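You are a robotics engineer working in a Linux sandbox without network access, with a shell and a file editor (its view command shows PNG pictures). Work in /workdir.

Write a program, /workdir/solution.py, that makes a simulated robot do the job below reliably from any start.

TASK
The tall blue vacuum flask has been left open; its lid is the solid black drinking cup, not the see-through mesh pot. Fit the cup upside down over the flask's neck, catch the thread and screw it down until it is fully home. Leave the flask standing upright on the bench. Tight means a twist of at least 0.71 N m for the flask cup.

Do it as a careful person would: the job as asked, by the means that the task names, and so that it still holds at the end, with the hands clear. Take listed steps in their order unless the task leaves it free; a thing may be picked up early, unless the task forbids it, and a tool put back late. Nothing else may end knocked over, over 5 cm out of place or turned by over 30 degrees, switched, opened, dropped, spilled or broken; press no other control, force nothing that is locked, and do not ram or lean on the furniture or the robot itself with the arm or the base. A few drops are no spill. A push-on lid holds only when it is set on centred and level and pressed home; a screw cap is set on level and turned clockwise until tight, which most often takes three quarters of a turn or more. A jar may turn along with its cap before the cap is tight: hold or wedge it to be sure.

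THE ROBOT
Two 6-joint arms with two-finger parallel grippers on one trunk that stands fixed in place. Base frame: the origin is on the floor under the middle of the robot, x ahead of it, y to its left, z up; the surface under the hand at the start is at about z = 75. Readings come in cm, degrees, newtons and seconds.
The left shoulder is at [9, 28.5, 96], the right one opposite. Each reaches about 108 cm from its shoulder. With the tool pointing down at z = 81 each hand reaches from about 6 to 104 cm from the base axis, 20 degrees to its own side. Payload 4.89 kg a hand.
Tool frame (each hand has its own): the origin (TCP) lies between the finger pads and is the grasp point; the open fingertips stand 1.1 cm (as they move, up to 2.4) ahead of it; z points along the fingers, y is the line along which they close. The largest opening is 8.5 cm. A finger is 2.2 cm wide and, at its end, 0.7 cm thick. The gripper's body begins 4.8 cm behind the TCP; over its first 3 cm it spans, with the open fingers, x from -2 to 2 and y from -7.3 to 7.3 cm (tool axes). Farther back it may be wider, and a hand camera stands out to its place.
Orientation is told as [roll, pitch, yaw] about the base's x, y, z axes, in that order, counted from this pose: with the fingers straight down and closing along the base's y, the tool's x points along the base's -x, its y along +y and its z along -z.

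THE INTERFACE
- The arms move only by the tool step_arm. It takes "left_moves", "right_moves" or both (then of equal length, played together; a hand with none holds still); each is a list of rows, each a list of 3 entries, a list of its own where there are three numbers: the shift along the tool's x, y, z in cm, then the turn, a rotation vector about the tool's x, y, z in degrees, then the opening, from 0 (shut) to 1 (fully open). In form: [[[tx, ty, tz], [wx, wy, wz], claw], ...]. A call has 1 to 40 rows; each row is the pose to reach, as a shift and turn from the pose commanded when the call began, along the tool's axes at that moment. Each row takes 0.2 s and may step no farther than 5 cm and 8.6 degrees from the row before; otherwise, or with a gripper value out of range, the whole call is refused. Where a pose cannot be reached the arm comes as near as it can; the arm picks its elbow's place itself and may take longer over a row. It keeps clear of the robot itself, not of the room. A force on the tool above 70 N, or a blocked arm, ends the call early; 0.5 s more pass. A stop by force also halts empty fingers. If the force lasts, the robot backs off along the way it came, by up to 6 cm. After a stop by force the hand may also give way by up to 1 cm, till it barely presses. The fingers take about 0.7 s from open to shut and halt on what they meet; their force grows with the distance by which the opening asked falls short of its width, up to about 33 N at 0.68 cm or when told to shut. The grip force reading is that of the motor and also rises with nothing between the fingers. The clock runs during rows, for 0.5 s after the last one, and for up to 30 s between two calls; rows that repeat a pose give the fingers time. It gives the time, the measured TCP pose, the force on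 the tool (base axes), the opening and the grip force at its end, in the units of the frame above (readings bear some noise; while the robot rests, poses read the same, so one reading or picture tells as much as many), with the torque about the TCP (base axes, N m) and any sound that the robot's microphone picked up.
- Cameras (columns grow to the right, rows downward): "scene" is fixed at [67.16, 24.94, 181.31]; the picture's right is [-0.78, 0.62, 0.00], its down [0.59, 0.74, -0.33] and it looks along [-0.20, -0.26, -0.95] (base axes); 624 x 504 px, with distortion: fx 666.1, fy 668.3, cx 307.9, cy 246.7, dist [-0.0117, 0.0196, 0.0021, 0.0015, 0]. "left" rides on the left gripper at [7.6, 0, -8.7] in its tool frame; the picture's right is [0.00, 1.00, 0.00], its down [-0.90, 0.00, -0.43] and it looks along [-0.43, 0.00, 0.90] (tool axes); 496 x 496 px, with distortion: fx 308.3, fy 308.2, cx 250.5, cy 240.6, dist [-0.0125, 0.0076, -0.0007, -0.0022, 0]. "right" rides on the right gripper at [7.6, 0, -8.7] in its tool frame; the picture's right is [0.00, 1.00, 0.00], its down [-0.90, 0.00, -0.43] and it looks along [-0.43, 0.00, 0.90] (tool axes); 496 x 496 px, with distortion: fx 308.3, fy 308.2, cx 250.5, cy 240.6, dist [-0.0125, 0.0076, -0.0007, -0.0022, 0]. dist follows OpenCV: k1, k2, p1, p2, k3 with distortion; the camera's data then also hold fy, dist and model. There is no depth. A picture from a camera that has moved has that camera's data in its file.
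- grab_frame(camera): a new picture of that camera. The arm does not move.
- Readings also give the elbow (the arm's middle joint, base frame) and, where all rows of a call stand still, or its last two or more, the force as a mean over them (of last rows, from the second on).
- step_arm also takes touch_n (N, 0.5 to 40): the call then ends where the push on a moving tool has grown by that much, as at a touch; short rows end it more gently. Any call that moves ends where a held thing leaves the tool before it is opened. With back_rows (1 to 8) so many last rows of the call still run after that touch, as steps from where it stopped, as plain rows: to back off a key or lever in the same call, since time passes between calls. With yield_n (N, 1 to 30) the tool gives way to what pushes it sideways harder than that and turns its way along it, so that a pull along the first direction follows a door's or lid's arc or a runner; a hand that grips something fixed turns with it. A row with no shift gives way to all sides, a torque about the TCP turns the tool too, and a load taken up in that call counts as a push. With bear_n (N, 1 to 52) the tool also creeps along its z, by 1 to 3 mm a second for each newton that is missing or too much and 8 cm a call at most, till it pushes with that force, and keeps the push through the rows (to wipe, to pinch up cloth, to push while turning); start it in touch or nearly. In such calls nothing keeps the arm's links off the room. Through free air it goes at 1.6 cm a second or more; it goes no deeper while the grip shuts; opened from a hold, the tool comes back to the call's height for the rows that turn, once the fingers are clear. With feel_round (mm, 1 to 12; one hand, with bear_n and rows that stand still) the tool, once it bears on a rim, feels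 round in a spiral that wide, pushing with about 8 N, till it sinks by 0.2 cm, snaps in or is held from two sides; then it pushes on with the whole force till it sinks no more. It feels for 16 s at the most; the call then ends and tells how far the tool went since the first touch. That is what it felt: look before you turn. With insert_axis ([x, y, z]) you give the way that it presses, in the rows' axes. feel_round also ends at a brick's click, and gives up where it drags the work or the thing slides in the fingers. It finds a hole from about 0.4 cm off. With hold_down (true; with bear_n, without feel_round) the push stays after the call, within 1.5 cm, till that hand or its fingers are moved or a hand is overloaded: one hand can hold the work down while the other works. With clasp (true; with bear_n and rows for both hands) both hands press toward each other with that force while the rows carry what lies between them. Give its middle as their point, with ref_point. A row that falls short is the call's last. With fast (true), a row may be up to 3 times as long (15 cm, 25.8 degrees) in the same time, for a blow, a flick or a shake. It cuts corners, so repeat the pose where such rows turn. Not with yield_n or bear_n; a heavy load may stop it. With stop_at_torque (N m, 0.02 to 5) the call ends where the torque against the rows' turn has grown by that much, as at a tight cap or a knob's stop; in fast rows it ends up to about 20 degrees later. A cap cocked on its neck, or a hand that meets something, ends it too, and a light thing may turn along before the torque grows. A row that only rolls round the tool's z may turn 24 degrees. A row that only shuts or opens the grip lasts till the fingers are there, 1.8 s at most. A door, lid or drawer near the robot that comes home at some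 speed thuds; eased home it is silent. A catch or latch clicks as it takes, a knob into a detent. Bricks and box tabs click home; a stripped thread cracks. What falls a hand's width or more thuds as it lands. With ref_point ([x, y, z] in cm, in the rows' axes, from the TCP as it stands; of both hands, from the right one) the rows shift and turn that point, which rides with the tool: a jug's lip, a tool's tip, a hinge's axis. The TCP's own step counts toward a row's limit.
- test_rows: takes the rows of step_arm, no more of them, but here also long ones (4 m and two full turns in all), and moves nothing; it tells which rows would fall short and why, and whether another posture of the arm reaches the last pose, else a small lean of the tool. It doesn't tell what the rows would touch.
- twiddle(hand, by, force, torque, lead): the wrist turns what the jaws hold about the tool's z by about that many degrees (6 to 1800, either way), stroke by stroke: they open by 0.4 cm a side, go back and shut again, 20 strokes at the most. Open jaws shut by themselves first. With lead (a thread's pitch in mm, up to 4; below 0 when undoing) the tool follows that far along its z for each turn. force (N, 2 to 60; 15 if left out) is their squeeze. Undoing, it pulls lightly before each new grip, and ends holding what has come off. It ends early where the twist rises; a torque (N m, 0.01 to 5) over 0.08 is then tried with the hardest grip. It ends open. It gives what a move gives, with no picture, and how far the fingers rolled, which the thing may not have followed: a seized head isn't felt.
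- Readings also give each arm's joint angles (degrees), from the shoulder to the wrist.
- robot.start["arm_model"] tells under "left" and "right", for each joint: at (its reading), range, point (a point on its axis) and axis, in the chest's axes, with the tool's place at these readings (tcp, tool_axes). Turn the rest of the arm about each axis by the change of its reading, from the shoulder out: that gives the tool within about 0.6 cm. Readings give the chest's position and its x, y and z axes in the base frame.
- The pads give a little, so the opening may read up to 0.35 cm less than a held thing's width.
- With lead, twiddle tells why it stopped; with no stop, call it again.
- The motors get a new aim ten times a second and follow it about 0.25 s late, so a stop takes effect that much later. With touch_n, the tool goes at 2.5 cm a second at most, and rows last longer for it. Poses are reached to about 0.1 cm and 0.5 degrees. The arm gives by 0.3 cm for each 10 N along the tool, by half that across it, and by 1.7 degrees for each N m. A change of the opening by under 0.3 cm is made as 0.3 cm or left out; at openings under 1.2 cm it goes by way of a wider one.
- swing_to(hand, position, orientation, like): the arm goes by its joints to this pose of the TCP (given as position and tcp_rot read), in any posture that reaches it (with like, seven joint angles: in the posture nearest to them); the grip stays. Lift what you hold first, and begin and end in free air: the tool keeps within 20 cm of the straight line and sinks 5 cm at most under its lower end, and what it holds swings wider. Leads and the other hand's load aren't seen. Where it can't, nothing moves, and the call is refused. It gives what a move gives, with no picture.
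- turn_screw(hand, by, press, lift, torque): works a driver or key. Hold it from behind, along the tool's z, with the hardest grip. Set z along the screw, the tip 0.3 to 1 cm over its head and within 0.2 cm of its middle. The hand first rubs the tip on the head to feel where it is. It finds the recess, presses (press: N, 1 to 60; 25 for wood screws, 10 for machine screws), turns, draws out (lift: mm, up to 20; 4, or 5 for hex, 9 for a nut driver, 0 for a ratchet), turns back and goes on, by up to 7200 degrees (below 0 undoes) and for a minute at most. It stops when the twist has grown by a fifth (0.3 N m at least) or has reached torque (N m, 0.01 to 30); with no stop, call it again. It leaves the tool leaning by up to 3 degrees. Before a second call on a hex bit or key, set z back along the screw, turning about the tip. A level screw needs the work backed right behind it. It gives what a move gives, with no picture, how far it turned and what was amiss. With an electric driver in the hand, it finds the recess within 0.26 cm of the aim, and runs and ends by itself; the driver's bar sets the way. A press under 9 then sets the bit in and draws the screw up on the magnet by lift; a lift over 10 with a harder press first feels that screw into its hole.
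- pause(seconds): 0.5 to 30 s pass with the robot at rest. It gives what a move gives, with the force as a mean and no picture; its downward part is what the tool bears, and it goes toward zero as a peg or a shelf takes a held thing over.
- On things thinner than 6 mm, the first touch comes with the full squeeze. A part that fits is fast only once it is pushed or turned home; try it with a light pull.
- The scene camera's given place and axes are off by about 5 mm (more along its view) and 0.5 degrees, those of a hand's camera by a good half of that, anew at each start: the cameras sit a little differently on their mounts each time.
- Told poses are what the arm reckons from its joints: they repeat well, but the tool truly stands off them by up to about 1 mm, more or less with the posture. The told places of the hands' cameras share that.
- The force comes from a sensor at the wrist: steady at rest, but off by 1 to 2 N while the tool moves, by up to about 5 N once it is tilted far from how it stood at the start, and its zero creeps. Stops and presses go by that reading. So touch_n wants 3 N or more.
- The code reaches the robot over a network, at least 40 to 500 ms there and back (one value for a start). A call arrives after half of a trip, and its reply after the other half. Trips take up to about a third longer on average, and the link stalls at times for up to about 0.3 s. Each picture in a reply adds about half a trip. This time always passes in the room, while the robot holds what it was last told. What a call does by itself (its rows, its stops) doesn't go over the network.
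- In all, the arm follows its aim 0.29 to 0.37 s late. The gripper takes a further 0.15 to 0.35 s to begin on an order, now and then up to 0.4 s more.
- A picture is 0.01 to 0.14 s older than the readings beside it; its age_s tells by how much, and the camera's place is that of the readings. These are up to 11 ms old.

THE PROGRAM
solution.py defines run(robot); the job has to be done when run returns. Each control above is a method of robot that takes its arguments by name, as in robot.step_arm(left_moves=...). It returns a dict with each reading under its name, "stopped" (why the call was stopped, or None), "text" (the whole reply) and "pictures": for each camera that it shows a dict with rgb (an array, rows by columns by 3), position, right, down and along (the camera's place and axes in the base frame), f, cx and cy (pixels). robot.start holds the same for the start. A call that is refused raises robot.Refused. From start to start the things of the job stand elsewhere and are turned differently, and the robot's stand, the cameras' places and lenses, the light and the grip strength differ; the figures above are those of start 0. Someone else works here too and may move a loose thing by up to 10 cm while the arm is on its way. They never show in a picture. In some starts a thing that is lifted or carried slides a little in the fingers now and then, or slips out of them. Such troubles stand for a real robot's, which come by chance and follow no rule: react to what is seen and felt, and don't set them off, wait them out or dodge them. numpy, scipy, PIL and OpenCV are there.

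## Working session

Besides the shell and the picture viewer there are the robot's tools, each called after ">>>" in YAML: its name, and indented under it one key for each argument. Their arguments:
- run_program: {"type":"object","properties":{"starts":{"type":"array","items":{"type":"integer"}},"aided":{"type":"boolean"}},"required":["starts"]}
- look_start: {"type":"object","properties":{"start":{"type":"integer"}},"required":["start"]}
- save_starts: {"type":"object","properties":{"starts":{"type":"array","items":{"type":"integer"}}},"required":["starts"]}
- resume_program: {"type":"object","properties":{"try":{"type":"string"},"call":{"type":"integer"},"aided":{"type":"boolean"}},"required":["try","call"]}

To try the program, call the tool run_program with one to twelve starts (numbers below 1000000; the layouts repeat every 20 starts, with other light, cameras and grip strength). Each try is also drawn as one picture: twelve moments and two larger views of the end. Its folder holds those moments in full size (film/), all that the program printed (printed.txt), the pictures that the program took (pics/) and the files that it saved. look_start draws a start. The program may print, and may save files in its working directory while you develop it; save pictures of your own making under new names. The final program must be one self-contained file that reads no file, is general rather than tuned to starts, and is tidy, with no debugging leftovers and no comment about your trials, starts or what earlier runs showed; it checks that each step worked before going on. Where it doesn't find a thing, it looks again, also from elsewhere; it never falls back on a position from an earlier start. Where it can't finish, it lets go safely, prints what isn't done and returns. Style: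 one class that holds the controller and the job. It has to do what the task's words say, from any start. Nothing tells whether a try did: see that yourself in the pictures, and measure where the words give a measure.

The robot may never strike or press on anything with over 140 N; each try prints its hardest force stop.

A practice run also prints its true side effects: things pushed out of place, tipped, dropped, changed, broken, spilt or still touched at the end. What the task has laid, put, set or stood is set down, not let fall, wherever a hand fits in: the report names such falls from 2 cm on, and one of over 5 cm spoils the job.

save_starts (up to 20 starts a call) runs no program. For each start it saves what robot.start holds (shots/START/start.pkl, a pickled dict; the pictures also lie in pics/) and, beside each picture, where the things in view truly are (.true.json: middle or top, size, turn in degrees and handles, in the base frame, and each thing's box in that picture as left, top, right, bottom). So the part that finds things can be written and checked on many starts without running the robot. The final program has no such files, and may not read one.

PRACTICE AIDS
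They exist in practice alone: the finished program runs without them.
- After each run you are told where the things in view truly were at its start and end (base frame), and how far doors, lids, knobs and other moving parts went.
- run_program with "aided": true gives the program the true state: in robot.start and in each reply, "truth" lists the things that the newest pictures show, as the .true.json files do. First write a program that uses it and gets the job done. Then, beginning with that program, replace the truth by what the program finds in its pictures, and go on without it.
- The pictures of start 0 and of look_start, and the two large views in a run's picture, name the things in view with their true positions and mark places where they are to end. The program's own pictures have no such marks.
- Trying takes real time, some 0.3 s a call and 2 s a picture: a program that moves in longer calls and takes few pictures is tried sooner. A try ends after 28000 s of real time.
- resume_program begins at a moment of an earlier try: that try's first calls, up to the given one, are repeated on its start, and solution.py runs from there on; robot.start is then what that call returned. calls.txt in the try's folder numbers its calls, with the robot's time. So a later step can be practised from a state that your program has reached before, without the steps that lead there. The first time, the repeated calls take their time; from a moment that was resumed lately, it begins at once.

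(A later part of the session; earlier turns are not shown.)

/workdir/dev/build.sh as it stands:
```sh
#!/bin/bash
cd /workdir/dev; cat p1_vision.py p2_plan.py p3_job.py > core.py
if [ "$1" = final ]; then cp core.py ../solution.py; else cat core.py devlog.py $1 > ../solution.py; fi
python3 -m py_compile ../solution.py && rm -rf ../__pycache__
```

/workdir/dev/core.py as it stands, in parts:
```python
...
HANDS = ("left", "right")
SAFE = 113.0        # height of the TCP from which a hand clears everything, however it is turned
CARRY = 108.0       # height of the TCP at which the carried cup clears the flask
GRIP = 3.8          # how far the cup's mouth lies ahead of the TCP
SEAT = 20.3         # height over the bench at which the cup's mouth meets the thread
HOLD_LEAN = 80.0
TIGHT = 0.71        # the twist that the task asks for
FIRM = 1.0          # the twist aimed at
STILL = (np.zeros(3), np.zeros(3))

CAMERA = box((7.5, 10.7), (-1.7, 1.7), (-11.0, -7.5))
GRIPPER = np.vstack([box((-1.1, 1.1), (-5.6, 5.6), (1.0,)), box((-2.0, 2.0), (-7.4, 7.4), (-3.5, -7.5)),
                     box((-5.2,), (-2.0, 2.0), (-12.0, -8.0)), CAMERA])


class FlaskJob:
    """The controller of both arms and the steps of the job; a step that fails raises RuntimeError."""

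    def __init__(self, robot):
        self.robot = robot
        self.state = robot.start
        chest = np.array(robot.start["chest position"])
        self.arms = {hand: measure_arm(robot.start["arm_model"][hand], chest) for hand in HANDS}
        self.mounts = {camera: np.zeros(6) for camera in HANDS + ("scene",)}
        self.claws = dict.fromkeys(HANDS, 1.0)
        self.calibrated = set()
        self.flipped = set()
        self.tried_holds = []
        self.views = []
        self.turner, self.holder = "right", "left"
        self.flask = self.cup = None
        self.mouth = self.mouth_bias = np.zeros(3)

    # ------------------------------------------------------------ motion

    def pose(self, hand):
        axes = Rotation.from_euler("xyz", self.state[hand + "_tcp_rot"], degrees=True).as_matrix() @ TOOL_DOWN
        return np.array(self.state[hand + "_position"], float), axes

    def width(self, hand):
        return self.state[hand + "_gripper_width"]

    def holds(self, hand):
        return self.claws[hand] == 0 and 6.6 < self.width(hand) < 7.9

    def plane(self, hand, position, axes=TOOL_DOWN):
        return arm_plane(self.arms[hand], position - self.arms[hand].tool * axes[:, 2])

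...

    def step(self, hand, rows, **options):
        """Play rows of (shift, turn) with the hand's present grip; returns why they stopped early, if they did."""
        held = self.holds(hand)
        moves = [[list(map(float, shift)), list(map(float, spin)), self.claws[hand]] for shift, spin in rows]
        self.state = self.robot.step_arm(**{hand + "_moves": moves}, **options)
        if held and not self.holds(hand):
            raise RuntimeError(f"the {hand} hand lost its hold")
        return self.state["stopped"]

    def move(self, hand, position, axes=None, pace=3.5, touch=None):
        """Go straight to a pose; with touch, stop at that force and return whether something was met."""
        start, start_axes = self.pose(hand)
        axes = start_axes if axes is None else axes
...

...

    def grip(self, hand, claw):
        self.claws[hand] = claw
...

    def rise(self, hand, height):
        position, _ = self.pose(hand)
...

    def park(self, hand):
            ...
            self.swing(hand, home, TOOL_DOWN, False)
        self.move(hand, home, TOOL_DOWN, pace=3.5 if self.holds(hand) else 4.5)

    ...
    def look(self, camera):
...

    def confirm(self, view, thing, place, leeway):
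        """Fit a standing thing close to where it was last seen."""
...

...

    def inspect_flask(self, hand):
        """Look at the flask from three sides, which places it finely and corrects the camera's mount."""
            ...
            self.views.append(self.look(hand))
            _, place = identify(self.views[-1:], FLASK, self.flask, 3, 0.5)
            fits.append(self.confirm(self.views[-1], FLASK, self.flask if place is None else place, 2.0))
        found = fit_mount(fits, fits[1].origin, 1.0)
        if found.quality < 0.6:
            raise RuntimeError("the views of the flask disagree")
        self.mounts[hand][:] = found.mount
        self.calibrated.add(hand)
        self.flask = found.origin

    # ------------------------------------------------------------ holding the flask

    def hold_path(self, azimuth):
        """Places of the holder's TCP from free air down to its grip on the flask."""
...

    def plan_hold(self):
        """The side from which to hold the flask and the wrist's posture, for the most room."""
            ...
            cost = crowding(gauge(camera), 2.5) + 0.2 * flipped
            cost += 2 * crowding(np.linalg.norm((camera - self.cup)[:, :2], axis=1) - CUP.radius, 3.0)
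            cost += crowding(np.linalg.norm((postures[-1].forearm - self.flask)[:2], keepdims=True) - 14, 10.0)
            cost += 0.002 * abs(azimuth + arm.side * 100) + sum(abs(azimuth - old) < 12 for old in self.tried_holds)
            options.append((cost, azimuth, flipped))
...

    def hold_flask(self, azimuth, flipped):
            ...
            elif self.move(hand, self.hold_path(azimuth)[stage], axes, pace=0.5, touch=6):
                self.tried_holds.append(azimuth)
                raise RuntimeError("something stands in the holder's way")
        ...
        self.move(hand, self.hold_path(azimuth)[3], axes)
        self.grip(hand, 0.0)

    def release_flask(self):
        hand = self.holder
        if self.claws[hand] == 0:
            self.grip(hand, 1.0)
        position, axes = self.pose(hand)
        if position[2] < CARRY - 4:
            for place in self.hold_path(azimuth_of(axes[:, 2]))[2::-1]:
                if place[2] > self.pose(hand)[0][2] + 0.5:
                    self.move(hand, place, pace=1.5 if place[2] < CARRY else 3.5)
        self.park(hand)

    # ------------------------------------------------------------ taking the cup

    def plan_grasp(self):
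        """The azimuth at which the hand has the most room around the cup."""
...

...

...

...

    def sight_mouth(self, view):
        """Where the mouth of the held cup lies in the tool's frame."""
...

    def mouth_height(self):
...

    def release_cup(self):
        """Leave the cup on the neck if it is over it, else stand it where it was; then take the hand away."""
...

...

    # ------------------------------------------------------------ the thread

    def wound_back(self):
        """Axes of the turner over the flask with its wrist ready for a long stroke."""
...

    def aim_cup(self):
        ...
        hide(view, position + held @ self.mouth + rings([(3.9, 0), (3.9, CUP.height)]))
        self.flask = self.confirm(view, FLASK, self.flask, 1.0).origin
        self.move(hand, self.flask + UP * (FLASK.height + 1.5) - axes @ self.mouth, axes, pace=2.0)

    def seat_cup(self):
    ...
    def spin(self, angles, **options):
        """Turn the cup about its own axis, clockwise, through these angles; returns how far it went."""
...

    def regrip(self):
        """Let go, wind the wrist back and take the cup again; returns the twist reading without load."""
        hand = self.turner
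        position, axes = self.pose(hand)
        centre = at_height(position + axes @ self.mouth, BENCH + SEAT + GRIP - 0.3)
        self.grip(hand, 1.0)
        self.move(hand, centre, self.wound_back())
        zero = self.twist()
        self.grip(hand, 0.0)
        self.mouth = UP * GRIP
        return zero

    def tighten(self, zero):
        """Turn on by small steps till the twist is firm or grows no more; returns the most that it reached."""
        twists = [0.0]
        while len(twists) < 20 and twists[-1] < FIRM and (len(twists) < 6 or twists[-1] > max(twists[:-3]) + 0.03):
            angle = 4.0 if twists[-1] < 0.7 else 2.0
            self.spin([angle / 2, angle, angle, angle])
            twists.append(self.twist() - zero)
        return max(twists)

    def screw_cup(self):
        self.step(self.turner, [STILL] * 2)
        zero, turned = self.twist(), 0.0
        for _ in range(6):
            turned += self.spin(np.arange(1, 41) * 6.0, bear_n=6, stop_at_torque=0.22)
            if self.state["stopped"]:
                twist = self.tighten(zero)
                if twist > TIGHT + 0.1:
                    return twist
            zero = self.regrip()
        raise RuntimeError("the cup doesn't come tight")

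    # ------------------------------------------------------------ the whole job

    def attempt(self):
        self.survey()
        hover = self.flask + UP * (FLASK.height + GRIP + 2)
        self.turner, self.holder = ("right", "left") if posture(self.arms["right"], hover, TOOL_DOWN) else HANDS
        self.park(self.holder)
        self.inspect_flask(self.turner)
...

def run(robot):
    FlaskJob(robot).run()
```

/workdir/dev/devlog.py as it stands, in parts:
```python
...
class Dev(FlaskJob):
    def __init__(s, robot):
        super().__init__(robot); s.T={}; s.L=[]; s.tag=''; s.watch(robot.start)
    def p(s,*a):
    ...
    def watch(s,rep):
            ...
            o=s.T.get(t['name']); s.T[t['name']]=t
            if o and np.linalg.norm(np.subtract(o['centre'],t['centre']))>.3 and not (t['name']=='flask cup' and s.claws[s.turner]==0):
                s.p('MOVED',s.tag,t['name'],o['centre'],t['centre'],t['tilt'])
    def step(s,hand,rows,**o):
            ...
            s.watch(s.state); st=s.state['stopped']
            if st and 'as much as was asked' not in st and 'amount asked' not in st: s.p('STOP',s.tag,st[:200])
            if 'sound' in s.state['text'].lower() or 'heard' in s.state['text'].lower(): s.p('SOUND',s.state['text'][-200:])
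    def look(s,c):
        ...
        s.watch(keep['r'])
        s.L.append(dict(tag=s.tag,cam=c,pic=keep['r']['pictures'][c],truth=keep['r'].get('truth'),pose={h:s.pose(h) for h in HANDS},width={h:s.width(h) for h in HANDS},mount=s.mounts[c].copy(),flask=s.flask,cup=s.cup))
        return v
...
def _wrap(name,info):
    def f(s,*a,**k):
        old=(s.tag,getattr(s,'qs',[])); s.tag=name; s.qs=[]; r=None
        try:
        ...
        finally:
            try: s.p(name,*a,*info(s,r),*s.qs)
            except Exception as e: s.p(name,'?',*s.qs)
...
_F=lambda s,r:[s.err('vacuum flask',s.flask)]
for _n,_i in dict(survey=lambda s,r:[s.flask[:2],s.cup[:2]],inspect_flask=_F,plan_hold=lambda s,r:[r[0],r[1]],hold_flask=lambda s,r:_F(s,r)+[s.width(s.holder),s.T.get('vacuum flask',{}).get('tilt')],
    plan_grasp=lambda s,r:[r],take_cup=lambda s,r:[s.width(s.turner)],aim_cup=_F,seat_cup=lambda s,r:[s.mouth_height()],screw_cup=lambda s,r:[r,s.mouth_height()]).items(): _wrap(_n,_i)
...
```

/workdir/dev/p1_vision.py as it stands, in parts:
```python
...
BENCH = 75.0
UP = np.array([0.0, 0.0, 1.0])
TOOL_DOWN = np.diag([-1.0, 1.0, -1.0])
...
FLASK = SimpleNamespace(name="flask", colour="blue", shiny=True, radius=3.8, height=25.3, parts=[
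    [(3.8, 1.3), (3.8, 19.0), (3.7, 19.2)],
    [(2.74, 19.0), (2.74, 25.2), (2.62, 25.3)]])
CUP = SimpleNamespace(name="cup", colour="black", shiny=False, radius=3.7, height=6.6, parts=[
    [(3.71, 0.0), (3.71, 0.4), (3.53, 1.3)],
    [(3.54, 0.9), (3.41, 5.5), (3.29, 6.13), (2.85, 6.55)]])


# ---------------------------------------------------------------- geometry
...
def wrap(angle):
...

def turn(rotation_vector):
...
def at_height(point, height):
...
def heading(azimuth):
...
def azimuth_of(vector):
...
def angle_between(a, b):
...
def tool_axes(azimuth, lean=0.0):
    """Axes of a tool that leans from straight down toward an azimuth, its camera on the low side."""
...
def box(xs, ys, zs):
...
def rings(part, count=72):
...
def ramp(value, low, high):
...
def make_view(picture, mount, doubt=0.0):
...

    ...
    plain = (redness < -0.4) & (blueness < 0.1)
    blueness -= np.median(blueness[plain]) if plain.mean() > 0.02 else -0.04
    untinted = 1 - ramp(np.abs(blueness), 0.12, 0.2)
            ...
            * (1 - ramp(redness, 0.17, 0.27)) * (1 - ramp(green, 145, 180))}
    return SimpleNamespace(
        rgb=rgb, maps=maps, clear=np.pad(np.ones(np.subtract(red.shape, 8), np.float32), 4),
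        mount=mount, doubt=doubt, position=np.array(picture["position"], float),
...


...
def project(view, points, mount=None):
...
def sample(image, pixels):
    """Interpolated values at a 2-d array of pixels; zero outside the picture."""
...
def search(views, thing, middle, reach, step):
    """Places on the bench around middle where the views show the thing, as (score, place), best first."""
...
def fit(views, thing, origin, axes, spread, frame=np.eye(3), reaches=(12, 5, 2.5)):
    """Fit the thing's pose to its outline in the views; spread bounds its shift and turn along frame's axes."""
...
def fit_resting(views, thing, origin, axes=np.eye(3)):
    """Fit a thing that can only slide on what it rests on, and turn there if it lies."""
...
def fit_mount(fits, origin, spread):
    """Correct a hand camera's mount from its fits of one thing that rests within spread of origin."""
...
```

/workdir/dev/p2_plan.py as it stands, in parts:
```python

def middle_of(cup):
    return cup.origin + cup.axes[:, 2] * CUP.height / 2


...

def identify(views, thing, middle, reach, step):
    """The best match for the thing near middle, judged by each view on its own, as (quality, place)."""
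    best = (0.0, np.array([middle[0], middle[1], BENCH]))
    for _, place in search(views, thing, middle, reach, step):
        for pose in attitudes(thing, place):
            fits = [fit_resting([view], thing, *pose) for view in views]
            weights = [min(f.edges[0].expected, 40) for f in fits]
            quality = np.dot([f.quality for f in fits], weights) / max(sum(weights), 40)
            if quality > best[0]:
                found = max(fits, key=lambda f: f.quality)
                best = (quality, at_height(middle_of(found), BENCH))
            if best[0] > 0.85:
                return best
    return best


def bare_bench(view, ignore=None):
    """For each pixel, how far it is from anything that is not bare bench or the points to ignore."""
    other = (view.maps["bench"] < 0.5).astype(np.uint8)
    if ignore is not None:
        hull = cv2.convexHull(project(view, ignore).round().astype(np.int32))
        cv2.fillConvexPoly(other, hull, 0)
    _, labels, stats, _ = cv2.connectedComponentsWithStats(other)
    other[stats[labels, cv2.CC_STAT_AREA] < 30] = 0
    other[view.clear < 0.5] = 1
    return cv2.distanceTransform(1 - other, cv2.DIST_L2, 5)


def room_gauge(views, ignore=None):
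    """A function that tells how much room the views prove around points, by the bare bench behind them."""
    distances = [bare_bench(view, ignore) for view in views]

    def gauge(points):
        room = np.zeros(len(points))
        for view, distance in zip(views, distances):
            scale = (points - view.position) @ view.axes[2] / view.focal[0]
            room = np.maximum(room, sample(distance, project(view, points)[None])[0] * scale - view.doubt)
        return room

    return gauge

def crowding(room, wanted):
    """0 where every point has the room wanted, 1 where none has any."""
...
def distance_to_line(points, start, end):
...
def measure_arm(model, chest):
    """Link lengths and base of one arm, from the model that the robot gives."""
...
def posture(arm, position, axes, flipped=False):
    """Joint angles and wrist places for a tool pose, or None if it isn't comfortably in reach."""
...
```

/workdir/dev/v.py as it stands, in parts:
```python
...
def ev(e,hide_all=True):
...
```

```bash
cd /workdir/dev; python3 - <<'E'
p='p1_vision.py'; s=open(p).read()
old=s[s.index('    blueness -= np.median'):s.index('    return SimpleNamespace(\n        rgb=rgb')]
new='''    tint, light = (np.median(blueness[plain]), np.median(green[plain])) if plain.mean() > 0.02 else (-0.04, 110.0)
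    blueness -= tint
    greenness = ramp(green - red, 8, 18)
    bench = greenness * (1 - ramp(np.abs(blueness), 0.12, 0.2))
    grey = (1 - greenness) * (1 - ramp(np.abs(blueness), 0.15, 0.25)) * (1 - ramp(redness, 0.17, 0.27))
    maps = {"bench": bench,
            "blue": ramp(blueness, 0.08, 0.2) * ramp(blue - red, 8, 22),
            "black": np.maximum(grey * (1 - ramp(green, 145, 180)), bench * (1 - ramp(green / light, 0.32, 0.44)))}
'''
s=s.replace(old,new); open(p,'w').write(s)

p='p2_plan.py'; s=open(p).read()
a=s.index('def middle_of'); b=s.index('def bare_bench')
s=s[:a]+'''def identify(views, thing, middle, reach, step):
    """Where the thing may stand near middle, judged by each view on its own, as (quality, place), best first."""
    matches = []
    for _, place in search(views, thing, middle, reach, step):
        fits = [fit_resting([view], thing, place) for view in views]
        weights = [min(f.edges[0].expected, 40) for f in fits]
        best = max(fits, key=lambda f: f.quality).origin
        matches.append((np.dot([f.quality for f in fits], weights) / max(sum(weights), 40),
                        best if np.linalg.norm(best - place) < 2 else place))
    return sorted(matches, key=lambda found: -found[0])


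def middle_of(cup):
    return cup.origin + cup.axes[:, 2] * CUP.height / 2


def hollowness(views, cup):
    """How much darker the cup's mouth is than its rim, in the views that should look into it."""
    ratios = []
    for view in views:
        if angle_between(cup.origin - view.position, cup.axes[:, 2]) < 72:
            rim, hollow = (sample(view.rgb, project(view, cup.origin + rings([(radius, 0)]) @ cup.axes.T)[None])
                           for radius in (3.3, 2.3))
            ratios.append(np.median(np.log((rim[0, :, 0] + 8) / (hollow[0, :, 0] + 8))))
    return np.mean(ratios) if ratios else 0.0


def attitudes(place):
    """The poses in which the cup may rest at a place: either way up, or on its side."""
    lying = [(place + UP * CUP.radius - heading(azimuth) * CUP.height / 2, turn(azimuth * UP) @ turn([0, 90, 0]))
             for azimuth in range(0, 360, 30)]
    return [(place, np.eye(3)), (place + UP * CUP.height, TOOL_DOWN)] + lying


def fit_cup(views, place):
    """The way of resting near a place that best explains the views of the cup."""
    fits = [fit_resting(views, CUP, *pose) for pose in attitudes(place)]
    return max(fits, key=lambda cup: cup.quality + np.clip(hollowness(views, cup), -0.25, 0.25))


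def grasps(cup):
    """Ways to grip the cup as it rests: the TCP's place from the cup's mouth, the tool's azimuth and lean."""
    axis = cup.axes[:, 2]
    if abs(axis[2]) > 0.5:
        return [(axis * (GRIP if axis[2] > 0 else 1.2), azimuth, lean)
                for azimuth in range(0, 360, 10) for lean in (0, -15, 15, 28)]
    options = []
    for quarter, lean in itertools.product(range(4), (0, -15, 15, -30, 30)):
        azimuth = azimuth_of(axis) + 90 * quarter
        along, short = (CUP.height / 2, 2.5) if quarter % 2 else (1.6, 0.3)
        options.append((axis * along - short * tool_axes(azimuth, lean)[:, 2], azimuth, lean))
    return options


'''+s[b:]
open(p,'w').write(s)

p='p3_job.py'; s=open(p).read()
s=s.replace('''GRIP = 3.8          # how far the cup's mouth lies ahead of the TCP
''','')
s=s.replace('''GRIPPER = np.vstack([box((-1.1, 1.1), (-5.6, 5.6), (1.0,)), box((-2.0, 2.0), (-7.4, 7.4), (-3.5, -7.5)),
                     box((-5.2,), (-2.0, 2.0), (-12.0, -8.0)), CAMERA])''','''GRIPPER = np.vstack([box((-1.1, 1.1), (-5.4, 5.4), (1.0,)), box((-2.0, 2.0), (-7.4, 7.4), (-3.5, -7.5)),
                     box((-5.2,), (-2.0, 2.0), (-12.0, -8.0)), rings([(4.5, -12.0)], 8), CAMERA])''')
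a=s.index('    def __init__'); b=s.index('    def plane(')
s=s[:a]+'''    def __init__(self, robot):
        self.robot = robot
        self.state = robot.start
        chest = np.array(robot.start["chest position"])
        self.arms = {hand: measure_arm(robot.start["arm_model"][hand], chest) for hand in HANDS}
        self.mounts = {camera: np.zeros(6) for camera in HANDS + ("scene",)}
        self.claws = dict.fromkeys(HANDS, 1.0)
        self.holding = {}       # hand: the thing that it grips
        self.calibrated = set()
        self.flipped = set()    # hands whose wrist is in its other posture
        self.blocked = []       # (thing, azimuth) of approaches that met something
        self.views = []
        self.turner, self.holder = "right", "left"
        self.flask = self.cup = self.rest = None
        self.mouth = self.mouth_bias = np.zeros(3)

    # ------------------------------------------------------------ motion

    def pose(self, hand):
        axes = Rotation.from_euler("xyz", self.state[hand + "_tcp_rot"], degrees=True).as_matrix() @ TOOL_DOWN
        return np.array(self.state[hand + "_position"], float), axes

    def width(self, hand):
        return self.state[hand + "_gripper_width"]

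'''+s[b:]
a=s.index('    def step('); b=s.index('    def move(')
s=s[:a]+'''    def step(self, hand, rows, **options):
        """Play rows of (shift, turn) with the hand's present grip; returns why they stopped early, if they did."""
        moves = [[list(map(float, shift)), list(map(float, spin)), self.claws[hand]] for shift, spin in rows]
        self.state = self.robot.step_arm(**{hand + "_moves": moves}, **options)
        if "left the tool" in (self.state["stopped"] or ""):
            self.state = self.robot.pause(seconds=1.0)
        for other in list(self.holding):
            if self.width(other) < 5.8:
                raise RuntimeError(f"the {self.holding.pop(other).name} slipped from the {other} hand")
        return self.state["stopped"]

'''+s[b:]
a=s.index('    def grip('); b=s.index('    def rise(')
s=s[:a]+'''    def grip(self, hand, thing):
        self.claws[hand] = 0.0
        self.step(hand, [STILL] * 2)
        if not 6.0 < self.width(hand) < 7.9:
            raise RuntimeError(f"the {hand} hand missed the {thing.name}")
        self.holding[hand] = thing

    def let_go(self, hand):
        self.holding.pop(hand, None)
        if self.claws[hand] == 0:
            self.claws[hand] = 1.0
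            self.step(hand, [STILL] * 2)

    def back_off(self, hand, distance, pace=2.5):
        position, axes = self.pose(hand)
        self.move(hand, position - distance * axes[:, 2], pace=pace)

'''+s[b:]
s=s.replace("pace=3.5 if self.holds(hand) else 4.5","pace=3.5 if hand in self.holding else 4.5")
a=s.index('    def confirm('); b=s.index('    def inspect_flask(')
s=s[:a]+'''    def confirm(self, view, thing, origin, leeway, axes=np.eye(3)):
        """Fit a resting thing close to where it was last seen."""
        found = fit_resting([view], thing, origin, axes)
        if found.quality < 0.25 or np.linalg.norm(found.origin - origin) > leeway:
            raise RuntimeError(f"the {thing.name} isn't where it was")
        return found

    def look_around(self):
        """Gather views of the bench from one more place at each turn, first from where the hands are."""
        self.views += [self.look(camera) for camera in self.mounts]
        yield
        for (x, y), hand in itertools.product(((48, 8), (64, 18), (34, 18)), ("right", "left")):
            self.park(other_than(hand))
            self.move(hand, np.array([x, y * self.arms[hand].side, 118.0]), TOOL_DOWN)
            self.views.append(self.look(hand))
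            self.park(hand)
            yield

    def find_flask(self):
        for _ in self.look_around():
            for quality, place in identify(self.views[-3:], FLASK, (62, 0), 45, 1.0)[:1]:
                if quality > 0.55:
                    return place
        raise RuntimeError("the flask can't be seen")

    def find_cup(self):
        """Inspect the dark things on the bench, the likeliest first, till one has the cup's shape."""
        seen = [self.flask]
        for _ in self.look_around():
            for _, place in identify(self.views, CUP, (60, 0), 38, 1.0):
                if min(np.linalg.norm(place - old) for old in seen) > 4:
                    seen.append(place)
                    cup = self.inspect_cup(place)
                    if cup and cup.quality > 0.42:
                        return cup
        raise RuntimeError("the cup can't be seen")

    def inspect_cup(self, place):
        """Look at a place from three sides and from above, and fit the cup to that."""
        hand = "left" if place[1] > 8 else "right"
        plane, views = self.plane(hand, place), []
        for azimuth, back in ((-80, 8.0), (0, 8.0), (80, 8.0), (150, -7.6)):
            position, axes = at_height(place - back * heading(plane + azimuth), CARRY), tool_axes(plane + azimuth)
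            if posture(self.arms[hand], position, axes):
                self.move(hand, position, axes)
                views.append(self.look(hand))
        self.park(hand)
        self.views += views
        return fit_cup(views, place) if len(views) > 1 else None

'''+s[b:]
s=s.replace('''            _, place = identify(self.views[-1:], FLASK, self.flask, 3, 0.5)
            fits.append(self.confirm(self.views[-1], FLASK, self.flask if place is None else place, 2.0))''','''            near = search(self.views[-1:], FLASK, self.flask, 2.5, 0.25)
            fits.append(self.confirm(self.views[-1], FLASK, near[0][1] if near else self.flask, 2.0))''')
s=s.replace('''        if found.quality < 0.6:
            raise RuntimeError("the views''','''        if found.quality < 0.45:
            raise RuntimeError("the views''')
s=s.replace('''        self.flask = found.origin

''','''        self.flask = found.origin
        self.park(hand)

''')
s=s.replace("(camera - self.cup)","(camera - middle_of(self.cup))")
s=s.replace("sum(abs(azimuth - old) < 12 for old in self.tried_holds)","self.setbacks(FLASK, azimuth)")
s=s.replace("self.tried_holds.append(azimuth)","self.blocked.append((FLASK, azimuth))")
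s=s.replace('''    def plan_hold(self):''','''    def setbacks(self, thing, azimuth):
        return sum(old is thing and abs(wrap(azimuth - side)) < 12 for old, side in self.blocked)

    def plan_hold(self):''')
s=s.replace('''        self.grip(hand, 0.0)

    def release_flask(self):
        hand = self.holder
        if self.claws[hand] == 0:
            self.grip(hand, 1.0)
        position, axes = self.pose(hand)
        if position[2] < CARRY - 4:
            for place in self.hold_path(azimuth_of(axes[:, 2]))[2::-1]:
                if place[2] > self.pose(hand)[0][2] + 0.5:
                    self.move(hand, place, pace=1.5 if place[2] < CARRY else 3.5)
        self.park(hand)
''','''        self.grip(hand, FLASK)
''')
a=s.index('    def plan_grasp('); b=s.index('    def sight_mouth(')
s=s[:a]+'''    def plan_grasp(self, hands):
        """The hand and the grip that leave the most room around the cup, by preference the handiest."""
        cup = self.cup
        gauge = room_gauge(self.views, cup.origin + rings([(4.2, -0.4), (4.2, CUP.height + 0.4)]) @ cup.axes.T)
        options = []
        for hand, (offset, azimuth, lean) in itertools.product(hands, grasps(cup)):
            axes, position = tool_axes(azimuth, lean), cup.origin + offset
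            path = [position, position - 8 * axes[:, 2], at_height(position - 18 * axes[:, 2], CARRY)]
            if not all(posture(self.arms[hand], place, axes) for place in path):
                continue
            points = np.vstack([place + GRIPPER @ axes.T for place in path[:2]])
            room = np.linalg.norm((points - self.flask)[:, :2], axis=1) - FLASK.radius
            for other in self.holding:
                place, facing = self.pose(other)
                room = np.minimum(room, distance_to_line(points, place - 4 * facing[:, 2], place - 30 * facing[:, 2]) - 7.5)
            towards = -cup.axes[:, 2] @ axes
            swing = np.degrees(np.arctan2(towards[0], towards[2])) % 360
            ready = hand == self.turner and cup.axes[2, 2] > 0.5 and lean == 0
            passes = hand == "left" and abs(towards[1]) < 0.5 and 85 < swing < 200
            cost = crowding(gauge(points[:len(GRIPPER)]), 2.0) + 2 * crowding(room, 3.0) + self.setbacks(CUP, azimuth)
            cost += (0 if ready else 0.25 if passes else 0.4) + 0.2 * abs(towards[1]) + 0.002 * abs(lean)
            cost += 0.0002 * abs(wrap(azimuth - self.plane(hand, position) - 60))
            options.append(SimpleNamespace(cost=cost, hand=hand, offset=offset, azimuth=azimuth, lean=lean,
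                                           ready=ready, swing=swing if passes else None))
        if not options:
            raise RuntimeError("the cup is out of reach")
        return min(options, key=lambda grasp: grasp.cost)

    def pick_cup(self, grasp):
        """Come down on the cup, looking again on the way, and grip it."""
        hand, axes = grasp.hand, tool_axes(grasp.azimuth, grasp.lean)

        def aim(back):
            return self.cup.origin + grasp.offset - back * axes[:, 2]

        self.move(hand, at_height(aim(18), CARRY), axes)
        for back in (18, 7, 0):
            self.cup = self.confirm(self.look(hand), CUP, self.cup.origin, 1.2, self.cup.axes)
            if self.move(hand, aim(back), axes, **({"pace": 0.8, "touch": 5} if back < 18 else {})):
                self.blocked.append((CUP, grasp.azimuth))
                raise RuntimeError("something stands in the way to the cup")
        self.rest = SimpleNamespace(height=aim(0)[2], lean=grasp.lean)
        self.grip(hand, CUP)

    def take_cup(self):
        """Grip the upturned cup from above, note how it sits in the hand, and lift it."""
        grasp = self.plan_grasp([self.turner])
        if not grasp.ready:
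            raise RuntimeError("there is no room over the cup")
        self.pick_cup(grasp)
        position, axes = self.pose(self.turner)
        self.mouth, self.mouth_bias = (self.cup.origin - position) @ axes * [1, 0, 1], np.zeros(3)
        self.mouth_bias = self.sight_mouth(self.look(self.turner)) - self.mouth
        self.move(self.turner, at_height(position, CARRY), pace=2.5)

    def fetch_cup(self, grasp):
        """Bring a cup that is hemmed in or has tumbled to a free place, mouth down if the grip allows that."""
        hand = grasp.hand
        self.pick_cup(grasp)
        self.back_off(hand, 14)
        self.rise(hand, CARRY)
        if grasp.swing:
            self.pass_cup(grasp)
            hand = "right"
        self.set_down(hand)

    def pass_cup(self, grasp):
        """The left hand, which has the cup by its mouth end, offers the closed end to the right hand."""
        self.move("left", HANDOVER, tool_axes(-80, 50))
        position, axes = self.pose("left")
        mouth = position - axes @ (grasp.offset @ tool_axes(grasp.azimuth, grasp.lean))
        facing, depth = tool_axes(-80, 50 - grasp.swing), CUP.height - 1.5
        self.move("right", mouth - (depth + 8) * facing[:, 2], facing)
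        if self.move("right", mouth - depth * facing[:, 2], facing, pace=0.8, touch=8):
            raise RuntimeError("the right hand met the cup too early")
        self.grip("right", CUP)
        self.let_go("left")
        self.rest = SimpleNamespace(height=BENCH + depth, lean=0)
        self.back_off("left", 8)
        self.park("left")

    def set_down(self, hand):
        """Put the cup down in the middle of the widest stretch of bare bench that both arms reach."""
        spots = box(np.arange(34, 68, 1.0), np.arange(-22, 12, 1.0), (BENCH,))
        room = room_gauge(self.views, middle_of(self.cup) + rings([(5.0, -3.7), (5.0, 3.7)]))(spots)
        spot = spots[np.minimum(room, np.linalg.norm(spots - self.flask, axis=1) - 10).argmax()]
        place = at_height(spot, self.rest.height)
        azimuths = azimuth_of(self.flask - spot) + np.array([0, 30, -30, 60, -60, 90, -90, 180])
        axes = next((tool_axes(azimuth, self.rest.lean) for azimuth in azimuths + 180 * (self.rest.lean < 0)
                     if posture(self.arms[hand], place, tool_axes(azimuth, self.rest.lean))), TOOL_DOWN)
        self.move(hand, at_height(spot, SAFE), axes)
        self.move(hand, place + 4 * UP, pace=2.5)
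        self.move(hand, place - 1.5 * UP, pace=0.4, touch=4)
        self.let_go(hand)
        self.back_off(hand, 8)
        self.rise(hand, CARRY)
        self.park(hand)

'''+s[b:]
a=s.index('    def release_cup('); b=s.index('    # ------------------------------------------------------------ the thread')
s=s[:a]+'''    def capped(self):
        """Whether a look from above with the empty turner shows the cup down on the flask's neck."""
        self.let_go(self.turner)
        self.rise(self.turner, CARRY - 2)
        axes = self.wound_back()
        self.move(self.turner, at_height(self.flask - 2 * axes[:, 0], CARRY), axes)
        seat = self.flask + UP * SEAT
        cup = fit([self.look(self.turner)], CUP, seat, np.eye(3), (0.3, 0.3, 0.5, 0, 0, 0))
        return cup.quality > 0.45 and np.linalg.norm(cup.origin - seat) < 1.2

'''+s[b:]
s=s.replace('''        self.flask = self.confirm(view, FLASK, self.flask, 1.0).origin
        self.move(hand, self.flask + UP * (FLASK.height + 1.5)''','''        neck = fit([view], FLASK, self.flask, np.eye(3), (0.3, 0.3, 0, 0, 0, 0))
        if neck.quality > 0.3:
            self.flask = neck.origin
        self.move(hand, self.flask + UP * (FLASK.height + 1.5)''')
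a=s.index('    def regrip(')
s=s[:a]+'''    def regrip(self):
        """Let go, wind the wrist back and take the cup again; returns the twist reading without load."""
        hand = self.turner
        position, axes = self.pose(hand)
        centre = position + axes @ self.mouth if hand in self.holding else self.flask
        self.let_go(hand)
        self.move(hand, at_height(centre, self.pose(hand)[0][2]), self.wound_back())
        if self.move(hand, at_height(centre, BENCH + SEAT + GRIP - 0.3), pace=0.5, touch=6):
            raise RuntimeError("the hand won't go down around the cup")
        zero = self.twist()
        self.grip(hand, CUP)
        self.mouth = UP * GRIP
        return zero

    def tighten(self, zero, press):
        """Turn on by small steps till the twist is firm; returns the most that it reached."""
        most = turned = 0.0
        for _ in range(16):
            angle = 4.0 if most < 0.7 else 3.0
            turned += self.spin([angle / 2, angle, angle, angle], bear_n=press)
            most = max(most, self.twist() - zero)
            if most > FIRM or (turned > 15 and most < 0.25):
                break
        return most

    def screw_cup(self):
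        """Turn the cup down stroke by stroke, and tight; returns the twist reached."""
        zero, turned, press = self.regrip(), 0.0, 6.0
        for _ in range(7):
            stroke = self.spin(np.arange(1, 41) * 5.0, bear_n=6, stop_at_torque=0.22)
            turned += stroke
            if self.state["stopped"] and turned < 120:
                self.spin(np.linspace(0, -stroke - 10, 31)[1:], bear_n=2)
                self.back_off(self.turner, 7, pace=0.5)
                raise RuntimeError("the cup sat crooked on the thread")
            if self.state["stopped"]:
                twist = self.tighten(zero, press)
                if twist > TIGHT + 0.12:
                    return twist
                press = 18.0
            zero = self.regrip()
        raise RuntimeError("the cup doesn't come tight")

    # ------------------------------------------------------------ the whole job

    def prepare(self):
        """Find both things and share out the roles; returns the best grip on the cup."""
        self.views = []
        self.flask = self.find_flask()
        hover = self.flask + UP * (FLASK.height + GRIP + 2)
        self.turner, self.holder = ("right", "left") if posture(self.arms["right"], hover, TOOL_DOWN) else HANDS
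        self.park(self.holder)
        self.inspect_flask(self.turner)
        self.inspect_flask(self.holder)
        self.cup = self.find_cup()
        return self.plan_grasp(HANDS)

    def fit_and_screw(self):
        azimuth, flipped = self.plan_hold()
        if np.dot(self.cup.origin - self.flask, heading(azimuth)) > 0:
            self.hold_flask(azimuth, flipped)
        try:
            self.take_cup()
            if self.holder not in self.holding:
                self.park(self.turner)
                self.hold_flask(azimuth, flipped)
            self.seat_cup()
        except RuntimeError:
            over_flask = np.linalg.norm((self.pose(self.turner)[0] - self.flask)[:2]) < 3
            if self.turner in self.holding or not (over_flask and self.capped()):
                raise
        twist = self.screw_cup()
        self.let_go(self.holder)
        if not self.capped():
            raise RuntimeError("the cup isn't on the flask")
        return twist

    def withdraw(self):
        """Let go of the flask and of a cup on its neck, take both hands away, and put a carried cup down."""
        for hand in (self.holder, self.turner):
            position, _ = self.pose(hand)
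            if self.holding.get(hand) is not CUP or (np.linalg.norm((position - self.flask)[:2]) < 3
                                                     and self.mouth_height() < FLASK.height - 2):
                self.let_go(hand)
        for hand in (self.turner, self.holder):
            position, axes = self.pose(hand)
            if position[2] < CARRY - 4 and axes[2, 2] > -0.5:
                for place in self.hold_path(azimuth_of(axes[:, 2]))[2::-1]:
                    if place[2] > self.pose(hand)[0][2] + 0.5:
                        self.move(hand, place, pace=1.5 if place[2] < CARRY else 3.5)
            elif position[2] < BENCH + 12 or position[2] > SAFE + 10:
                self.back_off(hand, 8)
            self.rise(hand, CARRY - 2)
            self.park(hand)
        for hand in list(self.holding):
            self.set_down(hand)

    def run(self):
        twist = None
        for _ in range(8):
            try:
                grasp = self.prepare()
                if grasp.ready:
                    twist = self.fit_and_screw()
                else:
                    self.fetch_cup(grasp)
            except (RuntimeError, self.robot.Refused) as trouble:
                print(f"Setback: {trouble}.")
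            try:
                self.withdraw()
            except (RuntimeError, self.robot.Refused) as trouble:
                print(f"While withdrawing: {trouble}.")
            if twist:
                print(f"Done: the cup is screwed home on the flask with {twist:.2f} N m.")
                return
        print("Not done: the cup is not screwed tight on the flask.")


def run(robot):
    FlaskJob(robot).run()
'''
s=s.replace('''STILL = (np.zeros(3), np.zeros(3))
''','''HANDOVER = np.array([45.0, -10.0, 130.0])
STILL = (np.zeros(3), np.zeros(3))
''').replace("FIRM = 1.0 ","FIRM = 0.95").replace('''class FlaskJob:''','''def other_than(hand):
    return HANDS[hand == "left"]


class FlaskJob:''')
open(p,'w').write(s)
p='p1_vision.py'; s=open(p).read()
s=s.replace('''    [(3.54, 0.9), (3.41, 5.5), (3.29, 6.13), (2.85, 6.55)]])
''','''    [(3.54, 0.9), (3.41, 5.5), (3.29, 6.13), (2.85, 6.55)]])
GRIP = 3.8          # how far the cup's mouth lies ahead of the TCP that turns it
''')
open(p,'w').write(s)

p='devlog.py'; s=open(p).read()
a=s.index('    def confirm'); b=s.index('    def sight_mouth')
s=s[:a]+'''    def confirm(s,view,thing,origin,leeway,axes=np.eye(3)):
        f=fit_resting([view],thing,origin,axes)
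        s.qs.append('%.2f/%.2f'%(f.quality,np.linalg.norm(f.origin-origin)))
        return super().confirm(view,thing,origin,leeway,axes)
    def cupinfo(s,c):
        t=s.T.get('flask cup')
        return [middle_of(c),c.axes[:,2],'q',float(c.quality)]+(['true',t['centre'],t['yaw'],t['tilt']] if t else [])
'''+s[b:]
s=s.replace("cup=s.cup))","cup=s.cup and (s.cup.origin,s.cup.axes),n=s.n))").replace("s.tag=''; s.watch","s.tag=''; s.n=0; s.qs=[]; s.watch")
s=s.replace("not (t['name']=='flask cup' and s.claws[s.turner]==0)","not (t['name']=='flask cup' and any(v is CUP for v in s.holding.values()))")
s=s.replace("s.tag=name; s.qs=[]; r=None","s.tag=name; s.qs=[]; r=None; s.n+=1").replace("s.p(name,*a,*info","s.p(name,*[x for x in a if isinstance(x,(str,np.ndarray))],*info")
a=s.index('for _n,_i in'); b=s.index('def run(robot)')
s=s[:a]+'''for _n,_i in dict(inspect_cup=lambda s,r:s.cupinfo(r),inspect_flask=_F,plan_hold=lambda s,r:[r[0],r[1]],hold_flask=lambda s,r:_F(s,r)+[s.width(s.holder)],
    plan_grasp=lambda s,r:[r.hand,r.azimuth,r.lean,float(r.cost),r.ready,r.swing],pick_cup=lambda s,r:[s.width('left'),s.width('right')],take_cup=lambda s,r:[],pass_cup=lambda s,r:[s.width('right')],set_down=lambda s,r:[s.T.get('flask cup',{}).get('centre')],
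    aim_cup=_F,seat_cup=lambda s,r:[s.mouth_height()],screw_cup=lambda s,r:[r,s.mouth_height()],capped=lambda s,r:[r]).items(): _wrap(_n,_i)
'''+s[b:]
s=s.replace("if 'sound' in s.state['text'].lower() or 'heard' in s.state['text'].lower(): s.p('SOUND',s.state['text'][-200:])","if 'heard' in s.state['text']: s.p('SOUND',s.state['text'].split('heard')[1].split('\\n')[0])")
s=s.replace("s.p('STOP',s.tag,st[:200])","s.p('STOP',s.tag,st[:110])")
open(p,'w').write(s)
E
./build.sh; python3 -m pyflakes core.py 2>/dev/null | head
```

```text
(no output)
```

>>> run_program:
  starts: [32]
  aided: true

```text
start 32: the program ran to its end; ended at 216 s after 91 calls; force stops 0; side effects: none; picture: runs/014_start32/film.png
truly, at the start (base frame, cm): vacuum flask middle [48.0, 6.4, 87.6], turned -5.0 degrees; packing carton right flap middle [57.3, -21.4, 86.3], turned to 5.0 degrees (shut -90.0, open 60.0); packing carton back flap middle [47.5, -35.6, 86.8], turned to 4.0 degrees (shut -90.0, open 60.0); marker pen middle [58.0, 24.0, 75.9], turned 110.0 degrees; white tub lid middle [70.0, 0.0, 82.9], turned 90.0 degrees; ink pad middle [40.0, 20.0, 75.8], turned -90.0 degrees; pen pot middle [38.0, 4.0, 79.9], turned 90.0 degrees; rubber stamp middle [36.0, 32.0, 78.9], turned -100.0 degrees; flask cup middle [50.0, -12.0, 78.3], turned 90.0 degrees
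truly, at the end (base frame, cm): vacuum flask middle [47.8, 6.2, 87.6], turned -22.0 degrees; packing carton back flap middle [47.5, -35.6, 86.8], turned to 4.0 degrees (shut -90.0, open 60.0); packing carton left flap middle [58.7, -48.8, 86.3], turned to 7.0 degrees (shut -90.0, open 60.0); flask cup middle [47.8, 6.2, 98.2], turned -131.0 degrees; packing carton right flap middle [57.3, -21.4, 86.3], turned to 5.0 degrees (shut -90.0, open 60.0); rubber stamp middle [36.0, 32.0, 78.9], turned -100.0 degrees; packing carton front flap middle [68.7, -34.4, 86.7], turned to 6.0 degrees (shut -90.0, open 60.0); packing carton middle [58.0, -35.0, 78.1], turned 93.0 degrees
truly, parts that move: packing carton right flap turns from -90 (shut) to 60 (open) degrees: 5 at the start, 5 to 5 on the way, 5 at the end; packing carton back flap turns from -90 (shut) to 60 (open) degrees: 4 at the start, 4 to 4 on the way, 4 at the end; packing carton left flap turns from -90 (shut) to 60 (open) degrees: 7 at the start, 7 to 7 on the way, 7 at the end; packing carton front flap turns from -90 (shut) to 60 (open) degrees: 6 at the start, 6 to 6 on the way, 6 at the end
 21.3 inspect_flask right [-0.01, -0.24] 0.94/0.60 0.73/0.62 0.27/0.38
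 38.5 inspect_flask left [0.02, -0.01] 1.00/0.50 0.91/0.54 0.94/0.55
 64.3 inspect_cup [50.01, -12.05, 75.0] [49.89, -12.11, 78.3] [0.0, 0.0, 1.0] q 0.88 true [50.0, -12.0, 78.3] 90.0 0
 64.3 plan_grasp right 50 0 0.01 True None
 64.3 plan_hold -95.0 False
 87.8 hold_flask [0.03, -0.02] 7.33 0.91/0.09 0.98/0.06 0.99/0.09
 87.8 plan_grasp right 50 0 0.01 True None
107.1 pick_cup 7.33 7.35 0.88/0.06 0.77/0.04 0.89/0.11
111.3 take_cup mouth[ 0.04 -0.    3.71] true[-0.01  0.01  3.86] tilt 0
119.2 aim_cup [-0.19, -0.04] mouth[-0.03 -0.    3.53] true[ 0.1  -0.09  3.82] tilt 0
126.0 seat_cup 20.65
182.8 screw_cup 1.08 19.84 200:0.08 137:-0.40 2:0.40 4:0.60 4:0.70 4:0.85 3:0.78 3:0.77 4:0.52 3:0.34 2:0.68 3:0.94 2:1.09
195.8 capped True
Done: the cup is screwed home on the flask with 1.08 N m.
215.9 end
```

```bash
cd /workdir/dev; python3 - <<'E'
from v import *
L=[e for e in load('014_start32') if e['tag']=='inspect_flask'][:3]
ims=[];F=[]
for e in L:
    v=ev(e); near=search([v],FLASK,e['flask'],2.5,.25); f=fit_resting([v],FLASK,near[0][1]); F.append(f); print(near,f.origin,f.quality)
    f2=fit([v],FLASK,f.origin,np.eye(3),(2,2,0,0,0,0),reaches=(12,12,5,2.5)); print(f2.origin,f2.quality)
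    ims.append(pic(v,f,FLASK,3)[250:900,450:1100]); ims.append(cv2.resize(maps(v),None,fx=3,fy=3)[250:900,450:1100])
m=fit_mount(F,F[1].origin,1.); print(m)
sheet(ims[::2]+ims[1::2],3,h=600)
E
```

```text
[(np.float64(0.6744389350597675), array([47.23958679,  6.70415909, 75.        ]))] [47.70117684  6.31856339 75.        ] 0.9368421052631579
[47.70089664  6.31929535 75.        ] 0.9263157894736842
[(np.float64(0.7598402408453134), array([47.23958679,  5.70415909, 75.        ]))] [47.78708659  5.99892813 75.        ] 0.7340425531914894
[47.79238367  6.00119775 75.        ] 0.7553191489361702
[(np.float64(0.592957276564378), array([47.98958679,  5.45415909, 75.        ]))] [48.30734045  5.66457238 75.        ] 0.26595744680851063
[48.32832974  5.63407399 75.        ] 0.2765957446808511
namespace(origin=array([47.98994721,  6.15880116, 75.        ]), mount=array([0.01227207, 0.37453979, 0.01686473, 0.12906848, 0.06470419,
       0.03343151]), quality=np.float64(0.734982332155477))
```

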